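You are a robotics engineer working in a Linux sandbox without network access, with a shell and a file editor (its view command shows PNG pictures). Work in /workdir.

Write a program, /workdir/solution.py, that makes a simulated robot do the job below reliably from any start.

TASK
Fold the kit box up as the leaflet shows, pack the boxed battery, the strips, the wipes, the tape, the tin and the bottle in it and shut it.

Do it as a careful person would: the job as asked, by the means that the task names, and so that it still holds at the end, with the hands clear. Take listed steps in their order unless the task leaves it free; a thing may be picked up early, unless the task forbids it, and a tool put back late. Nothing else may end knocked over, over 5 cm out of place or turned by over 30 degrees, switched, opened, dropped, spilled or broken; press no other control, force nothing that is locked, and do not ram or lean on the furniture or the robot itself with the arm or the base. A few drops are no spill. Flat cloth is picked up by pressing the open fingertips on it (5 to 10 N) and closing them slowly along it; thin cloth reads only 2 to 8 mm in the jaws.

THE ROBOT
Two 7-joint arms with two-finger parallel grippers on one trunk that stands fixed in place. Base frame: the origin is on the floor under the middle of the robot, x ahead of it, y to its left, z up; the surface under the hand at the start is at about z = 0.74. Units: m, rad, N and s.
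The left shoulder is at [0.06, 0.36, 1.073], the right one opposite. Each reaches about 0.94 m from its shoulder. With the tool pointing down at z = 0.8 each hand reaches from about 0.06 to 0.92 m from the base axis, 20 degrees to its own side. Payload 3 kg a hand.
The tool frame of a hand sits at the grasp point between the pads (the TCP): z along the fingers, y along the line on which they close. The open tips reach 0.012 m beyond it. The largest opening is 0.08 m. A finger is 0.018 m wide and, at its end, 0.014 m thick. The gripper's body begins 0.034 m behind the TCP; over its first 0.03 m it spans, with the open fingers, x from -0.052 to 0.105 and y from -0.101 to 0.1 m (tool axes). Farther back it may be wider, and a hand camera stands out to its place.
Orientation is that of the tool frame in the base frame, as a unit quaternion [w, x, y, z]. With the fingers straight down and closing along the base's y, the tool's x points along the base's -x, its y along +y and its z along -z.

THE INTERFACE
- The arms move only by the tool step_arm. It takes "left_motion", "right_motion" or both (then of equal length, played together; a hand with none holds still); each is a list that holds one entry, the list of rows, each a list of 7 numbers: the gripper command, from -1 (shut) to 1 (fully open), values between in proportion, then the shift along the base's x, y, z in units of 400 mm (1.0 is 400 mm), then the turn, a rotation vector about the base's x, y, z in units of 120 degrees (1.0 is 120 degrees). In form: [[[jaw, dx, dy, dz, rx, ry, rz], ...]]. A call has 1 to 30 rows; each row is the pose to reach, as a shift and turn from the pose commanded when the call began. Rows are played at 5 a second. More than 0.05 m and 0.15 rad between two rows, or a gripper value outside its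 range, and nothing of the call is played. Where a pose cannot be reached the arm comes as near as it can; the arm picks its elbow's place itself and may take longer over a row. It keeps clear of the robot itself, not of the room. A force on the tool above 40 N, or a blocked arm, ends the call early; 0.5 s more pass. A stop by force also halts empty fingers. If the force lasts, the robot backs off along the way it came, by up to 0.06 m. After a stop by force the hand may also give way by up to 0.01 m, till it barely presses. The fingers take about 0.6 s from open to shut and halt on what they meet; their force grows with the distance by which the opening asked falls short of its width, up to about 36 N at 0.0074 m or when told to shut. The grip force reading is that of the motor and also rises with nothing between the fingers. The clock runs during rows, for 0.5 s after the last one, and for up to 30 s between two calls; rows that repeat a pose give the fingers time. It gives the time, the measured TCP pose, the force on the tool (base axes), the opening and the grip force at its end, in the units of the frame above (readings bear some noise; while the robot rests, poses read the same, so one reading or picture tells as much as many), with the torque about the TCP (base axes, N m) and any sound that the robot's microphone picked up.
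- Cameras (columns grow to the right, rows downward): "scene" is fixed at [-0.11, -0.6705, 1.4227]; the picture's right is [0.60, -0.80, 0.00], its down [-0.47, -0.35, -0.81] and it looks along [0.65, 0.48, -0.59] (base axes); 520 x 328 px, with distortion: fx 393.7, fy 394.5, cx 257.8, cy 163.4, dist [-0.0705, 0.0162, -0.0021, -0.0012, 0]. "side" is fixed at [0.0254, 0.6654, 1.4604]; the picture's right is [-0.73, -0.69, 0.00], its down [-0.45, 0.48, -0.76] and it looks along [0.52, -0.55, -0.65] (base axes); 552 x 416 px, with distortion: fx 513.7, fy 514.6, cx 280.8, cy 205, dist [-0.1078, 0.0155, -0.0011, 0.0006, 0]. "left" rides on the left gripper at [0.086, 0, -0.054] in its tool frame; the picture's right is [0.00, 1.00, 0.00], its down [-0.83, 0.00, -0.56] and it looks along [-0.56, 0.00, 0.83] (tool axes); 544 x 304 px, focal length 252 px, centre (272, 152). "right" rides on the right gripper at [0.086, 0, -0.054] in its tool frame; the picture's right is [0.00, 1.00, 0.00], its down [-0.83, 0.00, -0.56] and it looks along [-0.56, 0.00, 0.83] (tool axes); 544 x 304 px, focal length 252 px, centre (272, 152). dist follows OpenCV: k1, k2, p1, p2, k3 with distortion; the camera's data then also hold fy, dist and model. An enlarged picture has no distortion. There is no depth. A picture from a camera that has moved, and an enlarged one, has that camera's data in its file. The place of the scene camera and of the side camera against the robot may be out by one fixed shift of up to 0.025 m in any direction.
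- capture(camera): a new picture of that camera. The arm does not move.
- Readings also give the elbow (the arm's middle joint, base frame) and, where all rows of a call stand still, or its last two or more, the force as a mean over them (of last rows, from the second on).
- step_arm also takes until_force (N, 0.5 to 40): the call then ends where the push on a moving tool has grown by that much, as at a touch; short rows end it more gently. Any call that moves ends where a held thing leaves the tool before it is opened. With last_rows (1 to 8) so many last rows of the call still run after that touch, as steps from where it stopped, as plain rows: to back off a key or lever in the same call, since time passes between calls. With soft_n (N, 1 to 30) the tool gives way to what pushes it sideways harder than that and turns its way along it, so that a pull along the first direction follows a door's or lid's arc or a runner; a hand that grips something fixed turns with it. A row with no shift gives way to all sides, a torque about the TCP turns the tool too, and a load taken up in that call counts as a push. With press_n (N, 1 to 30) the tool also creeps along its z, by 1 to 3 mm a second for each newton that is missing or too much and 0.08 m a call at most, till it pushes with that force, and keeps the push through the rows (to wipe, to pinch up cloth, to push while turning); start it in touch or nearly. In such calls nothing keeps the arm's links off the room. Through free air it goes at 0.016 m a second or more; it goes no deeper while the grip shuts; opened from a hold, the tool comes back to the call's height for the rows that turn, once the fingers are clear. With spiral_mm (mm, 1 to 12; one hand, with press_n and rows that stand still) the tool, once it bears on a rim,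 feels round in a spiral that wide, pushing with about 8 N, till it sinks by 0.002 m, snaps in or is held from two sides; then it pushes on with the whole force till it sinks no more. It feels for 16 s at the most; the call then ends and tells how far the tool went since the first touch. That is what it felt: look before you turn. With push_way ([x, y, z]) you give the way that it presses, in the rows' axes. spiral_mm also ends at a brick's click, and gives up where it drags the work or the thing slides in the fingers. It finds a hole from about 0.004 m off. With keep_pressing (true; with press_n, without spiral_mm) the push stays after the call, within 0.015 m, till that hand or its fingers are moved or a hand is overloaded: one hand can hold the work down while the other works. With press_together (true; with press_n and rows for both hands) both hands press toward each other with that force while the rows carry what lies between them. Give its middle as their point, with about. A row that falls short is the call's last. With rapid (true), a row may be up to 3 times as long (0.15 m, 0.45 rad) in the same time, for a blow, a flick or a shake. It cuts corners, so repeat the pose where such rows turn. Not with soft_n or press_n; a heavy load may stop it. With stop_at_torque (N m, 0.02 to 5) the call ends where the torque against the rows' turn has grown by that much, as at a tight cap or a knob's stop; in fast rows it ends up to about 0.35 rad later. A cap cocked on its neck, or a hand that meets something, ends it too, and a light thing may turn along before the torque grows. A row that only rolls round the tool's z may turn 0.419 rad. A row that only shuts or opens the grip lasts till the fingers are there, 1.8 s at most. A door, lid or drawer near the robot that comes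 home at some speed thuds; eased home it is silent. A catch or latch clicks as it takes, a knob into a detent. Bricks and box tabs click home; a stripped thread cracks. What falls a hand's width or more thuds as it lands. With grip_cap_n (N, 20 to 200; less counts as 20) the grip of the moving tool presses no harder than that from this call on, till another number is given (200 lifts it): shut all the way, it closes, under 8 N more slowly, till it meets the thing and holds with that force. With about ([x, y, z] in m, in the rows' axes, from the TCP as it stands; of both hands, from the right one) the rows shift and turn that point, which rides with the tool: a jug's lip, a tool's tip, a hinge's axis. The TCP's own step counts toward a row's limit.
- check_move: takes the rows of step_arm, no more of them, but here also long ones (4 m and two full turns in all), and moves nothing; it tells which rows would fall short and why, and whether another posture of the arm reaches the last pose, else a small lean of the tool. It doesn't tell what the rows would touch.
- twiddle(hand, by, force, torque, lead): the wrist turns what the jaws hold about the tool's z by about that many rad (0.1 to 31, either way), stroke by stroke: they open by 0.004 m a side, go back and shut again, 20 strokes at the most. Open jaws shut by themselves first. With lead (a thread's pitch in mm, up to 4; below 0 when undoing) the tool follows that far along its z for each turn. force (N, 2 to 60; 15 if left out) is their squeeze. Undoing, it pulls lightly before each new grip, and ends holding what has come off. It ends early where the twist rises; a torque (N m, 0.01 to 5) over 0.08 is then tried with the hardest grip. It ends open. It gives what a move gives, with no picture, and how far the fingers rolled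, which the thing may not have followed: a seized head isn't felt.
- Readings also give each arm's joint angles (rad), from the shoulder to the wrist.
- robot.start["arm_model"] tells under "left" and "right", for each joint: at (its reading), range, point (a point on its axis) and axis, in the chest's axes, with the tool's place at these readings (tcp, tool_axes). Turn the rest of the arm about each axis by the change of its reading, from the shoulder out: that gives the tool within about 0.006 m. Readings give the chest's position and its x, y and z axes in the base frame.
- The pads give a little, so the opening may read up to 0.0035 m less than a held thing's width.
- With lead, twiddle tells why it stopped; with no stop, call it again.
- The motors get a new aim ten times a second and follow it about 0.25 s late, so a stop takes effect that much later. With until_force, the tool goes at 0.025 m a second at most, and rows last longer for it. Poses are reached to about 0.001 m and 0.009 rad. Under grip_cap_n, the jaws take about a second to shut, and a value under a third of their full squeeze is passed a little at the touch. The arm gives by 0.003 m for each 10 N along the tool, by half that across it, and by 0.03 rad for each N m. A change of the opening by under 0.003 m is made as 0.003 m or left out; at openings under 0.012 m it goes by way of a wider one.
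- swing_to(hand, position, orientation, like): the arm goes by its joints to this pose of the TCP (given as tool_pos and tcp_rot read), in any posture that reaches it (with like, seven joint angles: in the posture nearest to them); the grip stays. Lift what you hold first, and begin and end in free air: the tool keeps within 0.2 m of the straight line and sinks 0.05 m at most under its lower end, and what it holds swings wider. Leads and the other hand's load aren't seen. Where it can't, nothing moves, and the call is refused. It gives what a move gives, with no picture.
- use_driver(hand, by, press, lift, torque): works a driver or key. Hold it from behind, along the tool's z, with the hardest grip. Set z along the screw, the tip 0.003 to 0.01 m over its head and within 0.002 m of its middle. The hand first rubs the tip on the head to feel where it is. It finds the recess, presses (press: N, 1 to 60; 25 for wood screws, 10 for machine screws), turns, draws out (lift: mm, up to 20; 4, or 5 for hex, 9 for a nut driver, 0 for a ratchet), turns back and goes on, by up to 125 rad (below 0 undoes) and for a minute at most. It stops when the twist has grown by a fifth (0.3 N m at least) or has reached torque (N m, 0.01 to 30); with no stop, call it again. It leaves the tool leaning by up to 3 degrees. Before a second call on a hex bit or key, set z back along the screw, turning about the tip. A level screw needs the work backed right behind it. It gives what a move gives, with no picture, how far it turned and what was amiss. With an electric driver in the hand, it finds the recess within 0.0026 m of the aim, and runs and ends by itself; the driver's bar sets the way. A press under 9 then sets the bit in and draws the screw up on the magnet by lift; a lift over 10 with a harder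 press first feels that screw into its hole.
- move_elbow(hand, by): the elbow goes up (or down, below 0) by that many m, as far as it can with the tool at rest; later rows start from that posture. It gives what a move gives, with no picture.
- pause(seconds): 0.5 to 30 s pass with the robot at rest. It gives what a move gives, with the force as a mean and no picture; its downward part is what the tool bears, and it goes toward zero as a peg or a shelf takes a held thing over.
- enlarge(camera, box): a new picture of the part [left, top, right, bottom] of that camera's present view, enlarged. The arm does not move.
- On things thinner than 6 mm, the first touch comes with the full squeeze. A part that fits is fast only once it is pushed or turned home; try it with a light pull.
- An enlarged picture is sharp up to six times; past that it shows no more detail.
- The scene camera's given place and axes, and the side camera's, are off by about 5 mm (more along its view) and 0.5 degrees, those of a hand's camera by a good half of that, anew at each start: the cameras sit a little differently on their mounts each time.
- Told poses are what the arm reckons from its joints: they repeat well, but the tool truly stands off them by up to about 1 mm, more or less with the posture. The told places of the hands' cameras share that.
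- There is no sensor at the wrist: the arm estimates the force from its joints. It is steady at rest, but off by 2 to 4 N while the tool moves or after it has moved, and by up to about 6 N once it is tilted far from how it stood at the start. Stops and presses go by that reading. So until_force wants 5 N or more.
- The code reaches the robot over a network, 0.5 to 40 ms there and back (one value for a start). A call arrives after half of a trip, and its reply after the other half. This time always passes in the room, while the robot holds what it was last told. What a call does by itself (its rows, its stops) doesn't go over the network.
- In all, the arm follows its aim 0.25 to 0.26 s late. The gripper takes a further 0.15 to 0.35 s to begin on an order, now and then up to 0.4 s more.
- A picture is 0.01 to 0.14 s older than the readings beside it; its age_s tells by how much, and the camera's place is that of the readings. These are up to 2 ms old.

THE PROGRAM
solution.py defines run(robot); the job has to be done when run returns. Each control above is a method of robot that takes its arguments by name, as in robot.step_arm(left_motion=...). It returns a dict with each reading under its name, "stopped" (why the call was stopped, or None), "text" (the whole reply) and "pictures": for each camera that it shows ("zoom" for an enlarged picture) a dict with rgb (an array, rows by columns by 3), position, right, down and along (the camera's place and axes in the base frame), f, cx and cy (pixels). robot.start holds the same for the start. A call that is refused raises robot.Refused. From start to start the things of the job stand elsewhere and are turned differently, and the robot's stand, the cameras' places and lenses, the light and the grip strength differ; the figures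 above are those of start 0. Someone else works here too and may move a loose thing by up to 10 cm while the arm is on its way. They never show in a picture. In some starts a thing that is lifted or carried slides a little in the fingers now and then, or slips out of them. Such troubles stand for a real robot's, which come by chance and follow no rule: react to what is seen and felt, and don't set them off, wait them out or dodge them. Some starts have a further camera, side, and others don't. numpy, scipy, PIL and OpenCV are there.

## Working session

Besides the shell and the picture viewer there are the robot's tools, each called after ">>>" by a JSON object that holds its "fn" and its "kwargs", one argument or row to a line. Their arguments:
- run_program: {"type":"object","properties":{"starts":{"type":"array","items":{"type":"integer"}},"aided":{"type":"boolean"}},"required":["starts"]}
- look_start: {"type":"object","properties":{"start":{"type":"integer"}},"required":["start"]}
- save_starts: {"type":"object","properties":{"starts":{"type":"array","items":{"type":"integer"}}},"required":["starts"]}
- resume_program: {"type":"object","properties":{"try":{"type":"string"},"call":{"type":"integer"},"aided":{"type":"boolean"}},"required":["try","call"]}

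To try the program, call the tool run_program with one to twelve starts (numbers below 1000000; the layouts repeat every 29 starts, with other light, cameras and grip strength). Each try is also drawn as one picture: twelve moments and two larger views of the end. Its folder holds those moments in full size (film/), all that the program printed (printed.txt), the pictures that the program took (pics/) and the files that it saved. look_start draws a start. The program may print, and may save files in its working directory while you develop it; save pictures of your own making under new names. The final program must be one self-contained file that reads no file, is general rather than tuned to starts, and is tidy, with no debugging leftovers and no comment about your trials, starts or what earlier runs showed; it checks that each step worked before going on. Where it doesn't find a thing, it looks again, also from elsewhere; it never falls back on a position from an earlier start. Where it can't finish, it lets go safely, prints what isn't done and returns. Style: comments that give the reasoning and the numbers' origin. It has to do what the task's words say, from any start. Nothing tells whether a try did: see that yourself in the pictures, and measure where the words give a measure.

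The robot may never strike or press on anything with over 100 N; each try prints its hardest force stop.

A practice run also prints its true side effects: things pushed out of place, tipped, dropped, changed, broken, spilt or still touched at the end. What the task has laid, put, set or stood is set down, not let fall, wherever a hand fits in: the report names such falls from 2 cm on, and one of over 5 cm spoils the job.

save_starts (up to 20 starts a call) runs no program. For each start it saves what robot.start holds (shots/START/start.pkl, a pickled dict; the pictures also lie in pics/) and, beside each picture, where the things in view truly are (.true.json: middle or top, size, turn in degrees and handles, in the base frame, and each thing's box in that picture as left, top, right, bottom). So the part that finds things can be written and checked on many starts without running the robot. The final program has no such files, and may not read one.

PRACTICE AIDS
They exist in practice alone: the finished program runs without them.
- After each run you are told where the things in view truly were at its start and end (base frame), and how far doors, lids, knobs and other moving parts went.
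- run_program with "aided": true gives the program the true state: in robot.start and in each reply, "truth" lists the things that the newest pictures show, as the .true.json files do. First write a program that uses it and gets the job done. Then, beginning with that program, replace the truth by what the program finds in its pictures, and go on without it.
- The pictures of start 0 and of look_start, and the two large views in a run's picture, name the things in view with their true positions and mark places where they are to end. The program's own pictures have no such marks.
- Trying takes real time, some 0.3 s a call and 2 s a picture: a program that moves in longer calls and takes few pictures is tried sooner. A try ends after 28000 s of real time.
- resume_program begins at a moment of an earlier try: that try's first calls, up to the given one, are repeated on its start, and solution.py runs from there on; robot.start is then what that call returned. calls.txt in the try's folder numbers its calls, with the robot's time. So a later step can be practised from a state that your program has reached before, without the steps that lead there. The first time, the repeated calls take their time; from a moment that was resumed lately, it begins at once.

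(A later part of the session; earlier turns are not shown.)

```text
truly, at the end (base frame, m): kit box middle [0.471, 0.048, 0.741], turned -179.0 degrees; boxed battery middle [0.51, 0.073, 0.751], turned 0.0 degrees; kit box inside top [0.471, 0.047, 0.743], turned -179.0 degrees; strips middle [0.476, 0.008, 0.751], turned -89.0 degrees; wipes middle [0.421, 0.042, 0.752], turned -179.0 degrees; tape middle [0.417, 0.094, 0.753], turned 46.0 degrees; tin middle [0.417, -0.008, 0.752], turned 11.0 degrees; bottle middle [0.531, 0.011, 0.752], turned -90.0 degrees; kit box wall top middle [0.47, 0.135, 0.792], turned to 88.9 degrees (shut 90.0, open 0.0); kit box right front ear middle [0.393, 0.134, 0.767], turned to 89.6 degrees (shut 90.0, open 0.0); kit box lid flap middle [0.47, 0.126, 0.771], turned to 87.6 degrees (shut 90.0, open 0.0); kit box front wall middle [0.47, 0.138, 0.767], turned to 89.4 degrees (shut 90.0, open 0.0); kit box inner wall middle [0.47, 0.131, 0.767], turned to 90.3 degrees (shut 90.0, open 0.0); kit box right lid wing middle [0.368, 0.044, 0.772], turned to 88.7 degrees (shut 90.0, open 0.0); kit box lid middle [0.471, 0.042, 0.792], turned to 92.1 degrees (shut 90.0, open 0.0); kit box right side middle [0.364, 0.047, 0.767], turned to 90.0 degrees (shut 90.0, open 0.0)
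truly, parts that move: kit box left front ear turns from 90 (shut) to 0 (open) degrees: -0 at the start, -23 to 147.8 on the way, 89.6 at the end; kit box left lid wing turns from 90 (shut) to 0 (open) degrees: 0 at the start, 0 to 160.3 on the way, 94.2 at the end; kit box wall top turns from 90 (shut) to 0 (open) degrees: -0 at the start, -0.3 to 97.6 on the way, 88.9 at the end; kit box lid turns from 90 (shut) to 0 (open) degrees: 0 at the start, -0.1 to 92.1 on the way, 92.1 at the end; kit box inner wall turns from 90 (shut) to 0 (open) degrees: -0 at the start, -1.6 to 108.1 on the way, 90.3 at the end; kit box front wall turns from 90 (shut) to 0 (open) degrees: -0 at the start, -0.3 to 90.8 on the way, 89.4 at the end; kit box left back ear turns from 90 (shut) to 0 (open) degrees: 0 at the start, -8.7 to 157.7 on the way, 92.5 at the end; kit box lid flap turns from 90 (shut) to 0 (open) degrees: 0 at the start, 0 to 127.9 on the way, 87.6 at the end

start 384: the program ran to its end; ended at 1090 s after 693 calls; force stops 0; side effects: kit wipes was dropped, not set down; kit screws was dropped, not set down; kit battery was dropped, not set down; kit strips was dropped, not set down; boxed battery was let fall 16 cm into its place; strips was let fall 7 cm into its place; picture: runs/081_start384/film.png
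truly, at the start (base frame, m): kit box middle [0.634, -0.064, 0.741], turned 12.0 degrees; boxed battery middle [0.499, 0.341, 0.748], turned -179.0 degrees; kit box inside top [0.633, -0.063, 0.743], turned 12.0 degrees; strips middle [0.649, -0.42, 0.748], turned -175.0 degrees; wipes middle [0.851, 0.395, 0.749], turned -130.0 degrees; tape middle [0.473, -0.42, 0.75], turned 83.0 degrees; tin middle [0.625, 0.399, 0.749], turned 147.0 degrees; bottle middle [0.508, -0.311, 0.749], turned 119.0 degrees; kit box inner wall middle [0.668, -0.231, 0.741], turned to -0.0 degrees (shut 90.0, open 0.0); kit box wall top middle [0.663, -0.204, 0.741], turned to -0.0 degrees (shut 90.0, open 0.0); kit box left front ear middle [0.528, -0.204, 0.741], turned to -0.0 degrees (shut 90.0, open 0.0); kit box lid middle [0.588, 0.154, 0.741], turned to 0.0 degrees (shut 90.0, open 0.0); kit box front wall middle [0.657, -0.176, 0.741], turned to -0.0 degrees (shut 90.0, open 0.0); kit box left lid wing middle [0.469, 0.133, 0.741], turned to 0.0 degrees (shut 90.0, open 0.0); kit box lid flap middle [0.567, 0.257, 0.741], turned to 0.0 degrees (shut 90.0, open 0.0); kit box back wall middle [0.61, 0.048, 0.741], turned to -0.0 degrees (shut 90.0, open 0.0)
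truly, at the end (base frame, m): kit box middle [0.556, -0.073, 0.741], turned -3.0 degrees; boxed battery middle [0.576, 0.229, 0.748], turned 180.0 degrees; kit box inside top [0.556, -0.071, 0.743], turned -3.0 degrees; strips middle [0.57, -0.074, 0.751], turned -102.0 degrees; wipes middle [0.816, 0.393, 0.749], turned 179.0 degrees; tape middle [0.478, -0.366, 0.75], turned 98.0 degrees; tin middle [0.559, -0.008, 0.752], turned 77.0 degrees; bottle middle [0.591, -0.165, 0.802], turned -127.0 degrees; kit box lid flap middle [0.571, 0.2, 0.87], turned to 73.2 degrees (shut 90.0, open 0.0); kit box left lid wing middle [0.463, 0.131, 0.827], turned to 85.7 degrees (shut 90.0, open 0.0); kit box lid middle [0.567, 0.132, 0.808], turned to -1.0 degrees (shut 90.0, open 0.0); kit box wall top middle [0.551, -0.159, 0.792], turned to 90.5 degrees (shut 90.0, open 0.0); kit box left front ear middle [0.474, -0.155, 0.767], turned to 89.6 degrees (shut 90.0, open 0.0); kit box front wall middle [0.551, -0.162, 0.767], turned to 89.4 degrees (shut 90.0, open 0.0); kit box inner wall middle [0.551, -0.155, 0.767], turned to 88.6 degrees (shut 90.0, open 0.0); kit box right lid wing middle [0.667, 0.12, 0.827], turned to 93.5 degrees (shut 90.0, open 0.0)
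truly, parts that move: kit box inner wall turns from 90 (shut) to 0 (open) degrees: -0 at the start, -3.2 to 108.5 on the way, 88.6 at the end; kit box wall top turns from 90 (shut) to 0 (open) degrees: -0 at the start, -0.3 to 97.7 on the way, 90.5 at the end; kit box left front ear turns from 90 (shut) to 0 (open) degrees: -0 at the start, -45.2 to 151.8 on the way, 89.6 at the end; kit box lid turns from 90 (shut) to 0 (open) degrees: 0 at the start, -1 to 14.6 on the way, -1 at the end; kit box front wall turns from 90 (shut) to 0 (open) degrees: -0 at the start, -1.8 to 91.8 on the way, 89.4 at the end; kit box left lid wing turns from 90 (shut) to 0 (open) degrees: 0 at the start, -0.1 to 161.1 on the way, 85.7 at the end; kit box lid flap turns from 90 (shut) to 0 (open) degrees: 0 at the start, 0 to 125.8 on the way, 73.2 at the end; kit box back wall turns from 90 (shut) to 0 (open) degrees: -0 at the start, -1.6 to 36.1 on the way, 30.6 at the end
Stopped because there is no room to take the battery. Not done: battery, strips, wipes, tape, tin, bottle, count, lid
Stopped because need at least one array to concatenate. Not done: strips, wipes, tape, tin, bottle
Stopped because need at least one array to concatenate. Not done: wipes, tape, tin, bottle
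Stopped because need at least one array to concatenate. Not done: tape, tin, bottle
Stopped because need at least one array to concatenate. Not done: tin, bottle
Stopped because need at least one array to concatenate. Not done: bottle

start 386: the program ran to its end; ended at 1166 s after 707 calls; force stops 0; side effects: kit remover was dropped, not set down; kit strips was dropped, not set down; strips was let fall 11 cm into its place; wipes was let fall 4 cm into its place; tape was let fall 5 cm into its place; tin was let fall 4 cm into its place; picture: runs/081_start386/film.png
truly, at the start (base frame, m): kit box middle [0.557, -0.045, 0.741], turned 175.0 degrees; boxed battery middle [0.563, 0.337, 0.748], turned -74.0 degrees; kit box inside top [0.557, -0.047, 0.743], turned 175.0 degrees; strips middle [0.58, -0.508, 0.748], turned 83.0 degrees; wipes middle [0.436, 0.257, 0.749], turned -98.0 degrees; tape middle [0.468, -0.432, 0.75], turned 93.0 degrees; tin middle [0.694, 0.17, 0.749], turned 101.0 degrees; bottle middle [0.5, -0.552, 0.749], turned 30.0 degrees; kit box lid flap middle [0.529, -0.372, 0.741], turned to 0.0 degrees (shut 90.0, open 0.0); kit box lid middle [0.538, -0.268, 0.741], turned to 0.0 degrees (shut 90.0, open 0.0); kit box right lid wing middle [0.417, -0.261, 0.741], turned to 0.0 degrees (shut 90.0, open 0.0); kit box inner wall middle [0.572, 0.124, 0.741], turned to -0.0 degrees (shut 90.0, open 0.0); kit box wall top middle [0.57, 0.097, 0.741], turned to -0.0 degrees (shut 90.0, open 0.0); kit box back wall middle [0.547, -0.159, 0.741], turned to -0.0 degrees (shut 90.0, open 0.0); kit box left lid wing middle [0.659, -0.282, 0.741], turned to 0.0 degrees (shut 90.0, open 0.0); kit box front wall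 middle [0.567, 0.068, 0.741], turned to -0.0 degrees (shut 90.0, open 0.0)
truly, at the end (base frame, m): kit box middle [0.511, 0.022, 0.741], turned -174.0 degrees; boxed battery middle [0.548, 0.052, 0.751], turned 6.0 degrees; kit box inside top [0.511, 0.021, 0.743], turned -174.0 degrees; strips middle [0.521, -0.093, 0.77], turned 83.0 degrees; wipes middle [0.429, 0.142, 0.763], turned -152.0 degrees; tape middle [0.491, -0.017, 0.753], turned 173.0 degrees; tin middle [0.567, 0.054, 0.769], turned 55.0 degrees; bottle middle [0.528, -0.351, 0.749], turned 54.0 degrees; kit box lid flap middle [0.537, -0.243, 0.879], turned to 73.9 degrees (shut 90.0, open 0.0); kit box right lid wing middle [0.428, -0.181, 0.832], turned to 88.1 degrees (shut 90.0, open 0.0); kit box lid middle [0.531, -0.178, 0.814], turned to -0.5 degrees (shut 90.0, open 0.0); kit box wall top middle [0.502, 0.108, 0.792], turned to 90.1 degrees (shut 90.0, open 0.0); kit box left lid wing middle [0.63, -0.161, 0.832], turned to 94.3 degrees (shut 90.0, open 0.0); kit box front wall middle [0.502, 0.111, 0.767], turned to 89.4 degrees (shut 90.0, open 0.0); kit box inner wall middle [0.502, 0.104, 0.767], turned to 89.1 degrees (shut 90.0, open 0.0); kit box right side middle [0.404, 0.012, 0.767], turned to 89.3 degrees (shut 90.0, open 0.0)
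truly, parts that move: kit box lid flap turns from 90 (shut) to 0 (open) degrees: 0 at the start, 0 to 127 on the way, 73.9 at the end; kit box lid turns from 90 (shut) to 0 (open) degrees: 0 at the start, -0.7 to 14.4 on the way, -0.5 at the end; kit box right lid wing turns from 90 (shut) to 0 (open) degrees: 0 at the start, -0.1 to 162.6 on the way, 88.1 at the end; kit box inner wall turns from 90 (shut) to 0 (open) degrees: -0 at the start, -2.8 to 104.2 on the way, 89.1 at the end; kit box wall top turns from 90 (shut) to 0 (open) degrees: -0 at the start, -0.3 to 97.5 on the way, 90.1 at the end; kit box back wall turns from 90 (shut) to 0 (open) degrees: -0 at the start, -0.4 to 36.3 on the way, 33.1 at the end; kit box left lid wing turns from 90 (shut) to 0 (open) degrees: 0 at the start, -0.1 to 160.2 on the way, 94.3 at the end; kit box front wall turns from 90 (shut) to 0 (open) degrees: -0 at the start, -1.2 to 91.5 on the way, 89.4 at the end
Stopped because the strips is not seen from close by. Not done: strips, wipes, tape, tin, bottle, count, lid
Stopped because need at least one array to concatenate. Not done: wipes, tape, tin, bottle
Stopped because need at least one array to concatenate. Not done: tape, tin, bottle
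Stopped because need at least one array to concatenate. Not done: tin, bottle
Stopped because need at least one array to concatenate. Not done: bottle

start 388: the program ran to its end; ended at 1007 s after 638 calls; force stops 0; side effects: kit tape was dropped, not set down; kit wipes was dropped, not set down; kit strips was dropped, not set down; kit screws was dropped, not set down; kit remover was dropped, not set down; strips was let fall 19 cm into its place; picture: runs/081_start388/film.png
truly, at the start (base frame, m): kit box middle [0.483, 0.124, 0.741], turned 178.0 degrees; boxed battery middle [0.723, 0.428, 0.748], turned -13.0 degrees; kit box inside top [0.483, 0.122, 0.743], turned 178.0 degrees; strips middle [0.671, -0.378, 0.748], turned 90.0 degrees; wipes middle [0.601, 0.38, 0.749], turned 157.0 degrees; tape middle [0.579, -0.272, 0.75], turned -169.0 degrees; tin middle [0.461, 0.417, 0.749], turned -79.0 degrees; bottle middle [0.393, -0.352, 0.749], turned 70.0 degrees; kit box lid middle [0.477, -0.1, 0.741], turned to 0.0 degrees (shut 90.0, open 0.0); kit box lid flap middle [0.474, -0.204, 0.741], turned to 0.0 degrees (shut 90.0, open 0.0); kit box left lid wing middle [0.598, -0.106, 0.741], turned to 0.0 degrees (shut 90.0, open 0.0); kit box right lid wing middle [0.355, -0.1, 0.741], turned to 0.0 degrees (shut 90.0, open 0.0); kit box inner wall middle [0.488, 0.294, 0.741], turned to -0.0 degrees (shut 90.0, open 0.0); kit box wall top middle [0.487, 0.266, 0.741], turned to -0.0 degrees (shut 90.0, open 0.0); kit box back wall middle [0.48, 0.009, 0.741], turned to -0.0 degrees (shut 90.0, open 0.0); kit box front wall middle [0.486, 0.238, 0.741], turned to -0.0 degrees (shut 90.0, open 0.0)
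truly, at the end (base frame, m): kit box middle [0.478, 0.123, 0.741], turned 179.0 degrees; boxed battery middle [0.517, 0.148, 0.751], turned -1.0 degrees; kit box inside top [0.477, 0.121, 0.743], turned 179.0 degrees; strips middle [0.517, -0.168, 0.748], turned 140.0 degrees; wipes middle [0.485, 0.266, 0.749], turned 171.0 degrees; tape middle [0.481, 0.057, 0.753], turned -107.0 degrees; tin middle [0.433, 0.162, 0.752], turned -145.0 degrees; bottle middle [0.471, 0.006, 0.774], turned 80.0 degrees; kit box lid flap middle [0.47, -0.163, 0.85], turned to 75.1 degrees (shut 90.0, open 0.0); kit box right lid wing middle [0.37, -0.082, 0.814], turned to 88.1 degrees (shut 90.0, open 0.0); kit box lid middle [0.472, -0.089, 0.795], turned to 1.8 degrees (shut 90.0, open 0.0); kit box wall top middle [0.48, 0.209, 0.792], turned to 88.9 degrees (shut 90.0, open 0.0); kit box right front ear middle [0.402, 0.21, 0.767], turned to 89.6 degrees (shut 90.0, open 0.0); kit box front wall middle [0.48, 0.212, 0.767], turned to 89.4 degrees (shut 90.0, open 0.0); kit box inner wall middle [0.48, 0.205, 0.767], turned to 90.3 degrees (shut 90.0, open 0.0); kit box right side middle [0.371, 0.125, 0.767], turned to 89.2 degrees (shut 90.0, open 0.0)
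truly, parts that move: kit box lid turns from 90 (shut) to 0 (open) degrees: 0 at the start, -0.2 to 15.8 on the way, 1.8 at the end; kit box lid flap turns from 90 (shut) to 0 (open) degrees: 0 at the start, 0 to 129 on the way, 75.1 at the end; kit box left lid wing turns from 90 (shut) to 0 (open) degrees: 0 at the start, 0 to 159.8 on the way, 94.1 at the end; kit box right lid wing turns from 90 (shut) to 0 (open) degrees: 0 at the start, 0 to 164.2 on the way, 88.1 at the end; kit box inner wall turns from 90 (shut) to 0 (open) degrees: -0 at the start, -1.1 to 109 on the way, 90.3 at the end; kit box wall top turns from 90 (shut) to 0 (open) degrees: -0 at the start, -0.3 to 97.9 on the way, 88.9 at the end; kit box back wall turns from 90 (shut) to 0 (open) degrees: -0 at the start, -0.5 to 36 on the way, 22.4 at the end; kit box front wall turns from 90 (shut) to 0 (open) degrees: -0 at the start, -0.8 to 90.9 on the way, 89.4 at the end
Stopped because there is no room to take the strips. Not done: strips, wipes, tape, tin, bottle, count, lid
Stopped because need at least one array to concatenate. Not done: wipes, tape, tin, bottle
Stopped because need at least one array to concatenate. Not done: tape, tin, bottle
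Stopped because need at least one array to concatenate. Not done: tin, bottle
Stopped because need at least one array to concatenate. Not done: bottle

start 390: the program ran to its end; ended at 1222 s after 731 calls; force stops 0; side effects: kit battery was dropped, not set down; kit remover was dropped, not set down; kit screws was dropped, not set down; boxed battery was let fall 5 cm into its place; tin was let fall 6 cm into its place; bottle was let fall 17 cm into its place; picture: runs/081_start390/film.png
truly, at the start (base frame, m): kit box middle [0.539, 0.025, 0.741], turned -157.0 degrees; boxed battery middle [0.667, 0.312, 0.748], turned -70.0 degrees; kit box inside top [0.54, 0.023, 0.743], turned -157.0 degrees; strips middle [0.841, -0.237, 0.748], turned -173.0 degrees; wipes middle [0.487, 0.377, 0.749], turned -10.0 degrees; tape middle [0.461, -0.293, 0.75], turned -123.0 degrees; tin middle [0.527, 0.474, 0.749], turned 70.0 degrees; bottle middle [0.609, -0.38, 0.749], turned 107.0 degrees; kit box right lid wing middle [0.517, -0.231, 0.741], turned to 0.0 degrees (shut 90.0, open 0.0); kit box left front ear middle [0.615, 0.182, 0.741], turned to -0.0 degrees (shut 90.0, open 0.0); kit box right back ear middle [0.464, -0.132, 0.741], turned to 0.0 degrees (shut 90.0, open 0.0); kit box inner wall middle [0.472, 0.181, 0.741], turned to -0.0 degrees (shut 90.0, open 0.0); kit box wall top middle [0.483, 0.156, 0.741], turned to -0.0 degrees (shut 90.0, open 0.0); kit box front wall middle [0.494, 0.13, 0.741], turned to -0.0 degrees (shut 90.0, open 0.0); kit box lid middle [0.628, -0.18, 0.741], turned to 0.0 degrees (shut 90.0, open 0.0); kit box back wall middle [0.585, -0.08, 0.741], turned to -0.0 degrees (shut 90.0,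 open 0.0)
truly, at the end (base frame, m): kit box middle [0.534, 0.09, 0.741], turned -179.0 degrees; boxed battery middle [0.57, 0.112, 0.751], turned 2.0 degrees; kit box inside top [0.534, 0.088, 0.743], turned -179.0 degrees; strips middle [0.538, 0.052, 0.759], turned -89.0 degrees; wipes middle [0.484, 0.085, 0.752], turned 180.0 degrees; tape middle [0.713, 0.007, 0.75], turned 103.0 degrees; tin middle [0.49, 0.122, 0.762], turned -1.0 degrees; bottle middle [0.535, -0.024, 0.762], turned -149.0 degrees; kit box right lid wing middle [0.433, -0.122, 0.808], turned to 88.0 degrees (shut 90.0, open 0.0); kit box lid flap middle [0.536, -0.201, 0.839], turned to 73.9 degrees (shut 90.0, open 0.0); kit box wall top middle [0.533, 0.176, 0.792], turned to 89.2 degrees (shut 90.0, open 0.0); kit box lid middle [0.536, -0.125, 0.788], turned to 0.8 degrees (shut 90.0, open 0.0); kit box right front ear middle [0.455, 0.175, 0.767], turned to 89.6 degrees (shut 90.0, open 0.0); kit box front wall middle [0.533, 0.18, 0.767], turned to 89.4 degrees (shut 90.0, open 0.0); kit box inner wall middle [0.533, 0.172, 0.767], turned to 89.9 degrees (shut 90.0, open 0.0); kit box right side middle [0.427, 0.089, 0.767], turned to 89.2 degrees (shut 90.0, open 0.0)
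truly, parts that move: kit box right lid wing turns from 90 (shut) to 0 (open) degrees: 0 at the start, 0 to 163.7 on the way, 88 at the end; kit box left front ear turns from 90 (shut) to 0 (open) degrees: -0 at the start, -21.5 to 150.4 on the way, 89.6 at the end; kit box right back ear turns from 90 (shut) to 0 (open) degrees: 0 at the start, -40.4 to 158.1 on the way, 93.5 at the end; kit box inner wall turns from 90 (shut) to 0 (open) degrees: -0 at the start, -2.7 to 109.2 on the way, 89.9 at the end; kit box wall top turns from 90 (shut) to 0 (open) degrees: -0 at the start, -0.4 to 98 on the way, 89.2 at the end; kit box front wall turns from 90 (shut) to 0 (open) degrees: -0 at the start, -1.8 to 91.6 on the way, 89.4 at the end; kit box lid turns from 90 (shut) to 0 (open) degrees: 0 at the start, -0.1 to 15.3 on the way, 0.8 at the end; kit box back wall turns from 90 (shut) to 0 (open) degrees: -0 at the start, -0.5 to 36.1 on the way, 20 at the end
Stopped because the box has moved. Not done: tape, tin, bottle, count, lid
Stopped because need at least one array to concatenate. Not done: tin, bottle
Stopped because need at least one array to concatenate. Not done: bottle

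start 392: the program ran to its end; ended at 1203 s after 721 calls; force stops 0; side effects: kit battery was dropped, not set down; kit tape was dropped, not set down; kit screws was dropped, not set down; kit remover was dropped, not set down; boxed battery was let fall 5 cm into its place; tape was let fall 13 cm into its place; picture: runs/081_start392/film.png
truly, at the start (base frame, m): kit box middle [0.5, -0.026, 0.741], turned 166.0 degrees; boxed battery middle [0.379, 0.337, 0.748], turned -161.0 degrees; kit box inside top [0.5, -0.027, 0.743], turned 166.0 degrees; strips middle [0.614, -0.402, 0.748], turned 168.0 degrees; wipes middle [0.56, 0.228, 0.749], turned -9.0 degrees; tape middle [0.387, -0.454, 0.75], turned 77.0 degrees; tin middle [0.445, 0.24, 0.749], turned -26.0 degrees; bottle middle [0.45, -0.582, 0.749], turned -73.0 degrees; kit box right side middle [0.372, 0.007, 0.741], turned to 0.0 degrees (shut 90.0, open 0.0); kit box right front ear middle [0.401, 0.118, 0.741], turned to -0.0 degrees (shut 90.0, open 0.0); kit box front wall middle [0.528, 0.085, 0.741], turned to -0.0 degrees (shut 90.0, open 0.0); kit box lid flap middle [0.419, -0.343, 0.741], turned to 0.0 degrees (shut 90.0, open 0.0); kit box wall top middle [0.535, 0.113, 0.741], turned to -0.0 degrees (shut 90.0, open 0.0); kit box left lid wing middle [0.562, -0.275, 0.741], turned to 0.0 degrees (shut 90.0, open 0.0); kit box inner wall middle [0.542, 0.14, 0.741], turned to -0.0 degrees (shut 90.0, open 0.0); kit box right back ear middle [0.345, -0.103, 0.741], turned to 0.0 degrees (shut 90.0, open 0.0)
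truly, at the end (base frame, m): kit box middle [0.464, -0.024, 0.741], turned -173.0 degrees; boxed battery middle [0.484, 0.043, 0.767], turned -170.0 degrees; kit box inside top [0.464, -0.026, 0.743], turned -173.0 degrees; strips middle [0.475, -0.064, 0.751], turned -84.0 degrees; wipes middle [0.414, -0.036, 0.752], turned -173.0 degrees; tape middle [0.445, -0.374, 0.75], turned 171.0 degrees; tin middle [0.393, 0.005, 0.752], turned 5.0 degrees; bottle middle [0.492, -0.091, 0.768], turned 59.0 degrees; kit box lid flap middle [0.494, -0.28, 0.89], turned to 73.0 degrees (shut 90.0, open 0.0); kit box right lid wing middle [0.384, -0.224, 0.837], turned to 88.7 degrees (shut 90.0, open 0.0); kit box lid middle [0.487, -0.221, 0.82], turned to 4.2 degrees (shut 90.0, open 0.0); kit box wall top middle [0.454, 0.061, 0.792], turned to 89.4 degrees (shut 90.0, open 0.0); kit box right front ear middle [0.377, 0.052, 0.767], turned to 89.6 degrees (shut 90.0, open 0.0); kit box left lid wing middle [0.586, -0.2, 0.837], turned to 94.0 degrees (shut 90.0, open 0.0); kit box front wall middle [0.454, 0.064, 0.767], turned to 89.4 degrees (shut 90.0, open 0.0); kit box inner wall middle [0.454, 0.057, 0.767], turned to 89.8 degrees (shut 90.0, open 0.0)
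truly, parts that move: kit box right side turns from 90 (shut) to 0 (open) degrees: 0 at the start, 0 to 151.6 on the way, 89.2 at the end; kit box right front ear turns from 90 (shut) to 0 (open) degrees: -0 at the start, -47.7 to 149.5 on the way, 89.6 at the end; kit box front wall turns from 90 (shut) to 0 (open) degrees: -0 at the start, -0.4 to 91 on the way, 89.4 at the end; kit box lid flap turns from 90 (shut) to 0 (open) degrees: 0 at the start, 0 to 125.3 on the way, 73 at the end; kit box wall top turns from 90 (shut) to 0 (open) degrees: -0 at the start, -0.3 to 97.8 on the way, 89.4 at the end; kit box left lid wing turns from 90 (shut) to 0 (open) degrees: 0 at the start, 0 to 159.7 on the way, 94 at the end; kit box inner wall turns from 90 (shut) to 0 (open) degrees: -0 at the start, -3 to 106.9 on the way, 89.8 at the end; kit box right back ear turns from 90 (shut) to 0 (open) degrees: 0 at the start, -22.8 to 156.7 on the way, 93.1 at the end
Stopped because stopped in row 5 (right hand): the held thing left the tool; the commanded pose is now the measured one. Not done: tape, tin, bottle, count, lid
Stopped because need at least one array to concatenate. Not done: tin, bottle
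Stopped because need at least one array to concatenate. Not done: bottle

start 395: the program ran to its end; ended at 1552 s after 996 calls; force stops 1, the hardest at 40 N; side effects: kit remover was dropped, not set down; kit battery was dropped, not set down; boxed battery was let fall 6 cm into its place; wipes was let fall 4 cm into its place; tin was let fall 4 cm into its place; bottle was let fall 10 cm into its place; picture: runs/081_start395/film.png
truly, at the start (base frame, m): kit box middle [0.449, 0.016, 0.741], turned 174.0 degrees; boxed battery middle [0.364, 0.314, 0.748], turned 171.0 degrees; kit box inside top [0.449, 0.014, 0.743], turned 174.0 degrees; strips middle [0.695, -0.348, 0.748], turned 64.0 degrees; wipes middle [0.497, 0.313, 0.749], turned -29.0 degrees; tape middle [0.602, -0.372, 0.75], turned -111.0 degrees; tin middle [0.602, 0.235, 0.749], turned 112.0 degrees; bottle middle [0.31, -0.384, 0.749], turned 39.0 degrees; kit box left lid wing middle [0.545, -0.222, 0.741], turned to 0.0 degrees (shut 90.0, open 0.0); kit box left back ear middle [0.567, -0.111, 0.741], turned to 0.0 degrees (shut 90.0, open 0.0); kit box lid flap middle [0.414, -0.31, 0.741], turned to 0.0 degrees (shut 90.0, open 0.0); kit box lid middle [0.425, -0.206, 0.741], turned to 0.0 degrees (shut 90.0, open 0.0); box leaflet middle [0.782, -0.075, 0.873], turned -92.0 degrees; kit box left front ear middle [0.592, 0.116, 0.741], turned to -0.0 degrees (shut 90.0, open 0.0); kit box inner wall middle [0.467, 0.186, 0.741], turned to -0.0 degrees (shut 90.0, open 0.0); kit box wall top middle [0.464, 0.158, 0.741], turned to -0.0 degrees (shut 90.0, open 0.0)
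truly, at the end (base frame, m): kit box middle [0.478, 0.142, 0.741], turned 177.0 degrees; boxed battery middle [0.501, 0.191, 0.751], turned 176.0 degrees; kit box inside top [0.478, 0.14, 0.743], turned 177.0 degrees; strips middle [0.479, 0.106, 0.751], turned 86.0 degrees; wipes middle [0.428, 0.19, 0.762], turned -4.0 degrees; tape middle [0.425, -0.251, 0.761], turned 1.0 degrees; tin middle [0.639, 0.236, 0.749], turned 94.0 degrees; bottle middle [0.47, 0.051, 0.767], turned 71.0 degrees; kit box lid flap middle [0.462, -0.146, 0.845], turned to 74.3 degrees (shut 90.0, open 0.0); kit box right lid wing middle [0.364, -0.061, 0.812], turned to 88.2 degrees (shut 90.0, open 0.0); kit box wall top middle [0.483, 0.228, 0.792], turned to 90.5 degrees (shut 90.0, open 0.0); kit box lid middle [0.466, -0.071, 0.793], turned to -2.0 degrees (shut 90.0, open 0.0); kit box right front ear middle [0.405, 0.232, 0.767], turned to 89.6 degrees (shut 90.0, open 0.0); kit box front wall middle [0.483, 0.231, 0.767], turned to 89.4 degrees (shut 90.0, open 0.0); kit box inner wall middle [0.482, 0.224, 0.767], turned to 88.7 degrees (shut 90.0, open 0.0); kit box right side middle [0.371, 0.148, 0.767], turned to 89.6 degrees (shut 90.0, open 0.0)
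truly, parts that move: kit box left lid wing turns from 90 (shut) to 0 (open) degrees: 0 at the start, 0 to 159.5 on the way, 93.8 at the end; kit box left back ear turns from 90 (shut) to 0 (open) degrees: 0 at the start, -7.8 to 157.6 on the way, 93.7 at the end; kit box lid flap turns from 90 (shut) to 0 (open) degrees: 0 at the start, 0 to 127.6 on the way, 74.3 at the end; kit box lid turns from 90 (shut) to 0 (open) degrees: 0 at the start, -3 to 14.5 on the way, -2 at the end; kit box left front ear turns from 90 (shut) to 0 (open) degrees: -0 at the start, -21.7 to 148.5 on the way, 89.6 at the end; kit box inner wall turns from 90 (shut) to 0 (open) degrees: -0 at the start, -2.8 to 110.4 on the way, 88.7 at the end; kit box wall top turns from 90 (shut) to 0 (open) degrees: -0 at the start, -0.3 to 96.6 on the way, 90.5 at the end; kit box right front ear turns from 90 (shut) to 0 (open) degrees: -0 at the start, -40.9 to 149.4 on the way, 89.6 at the end
Stopped because the tape is not between the fingers. Not done: tape, tin, bottle, count, lid
Stopped because need at least one array to concatenate. Not done: tin, bottle
Stopped because need at least one array to concatenate. Not done: bottle
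```

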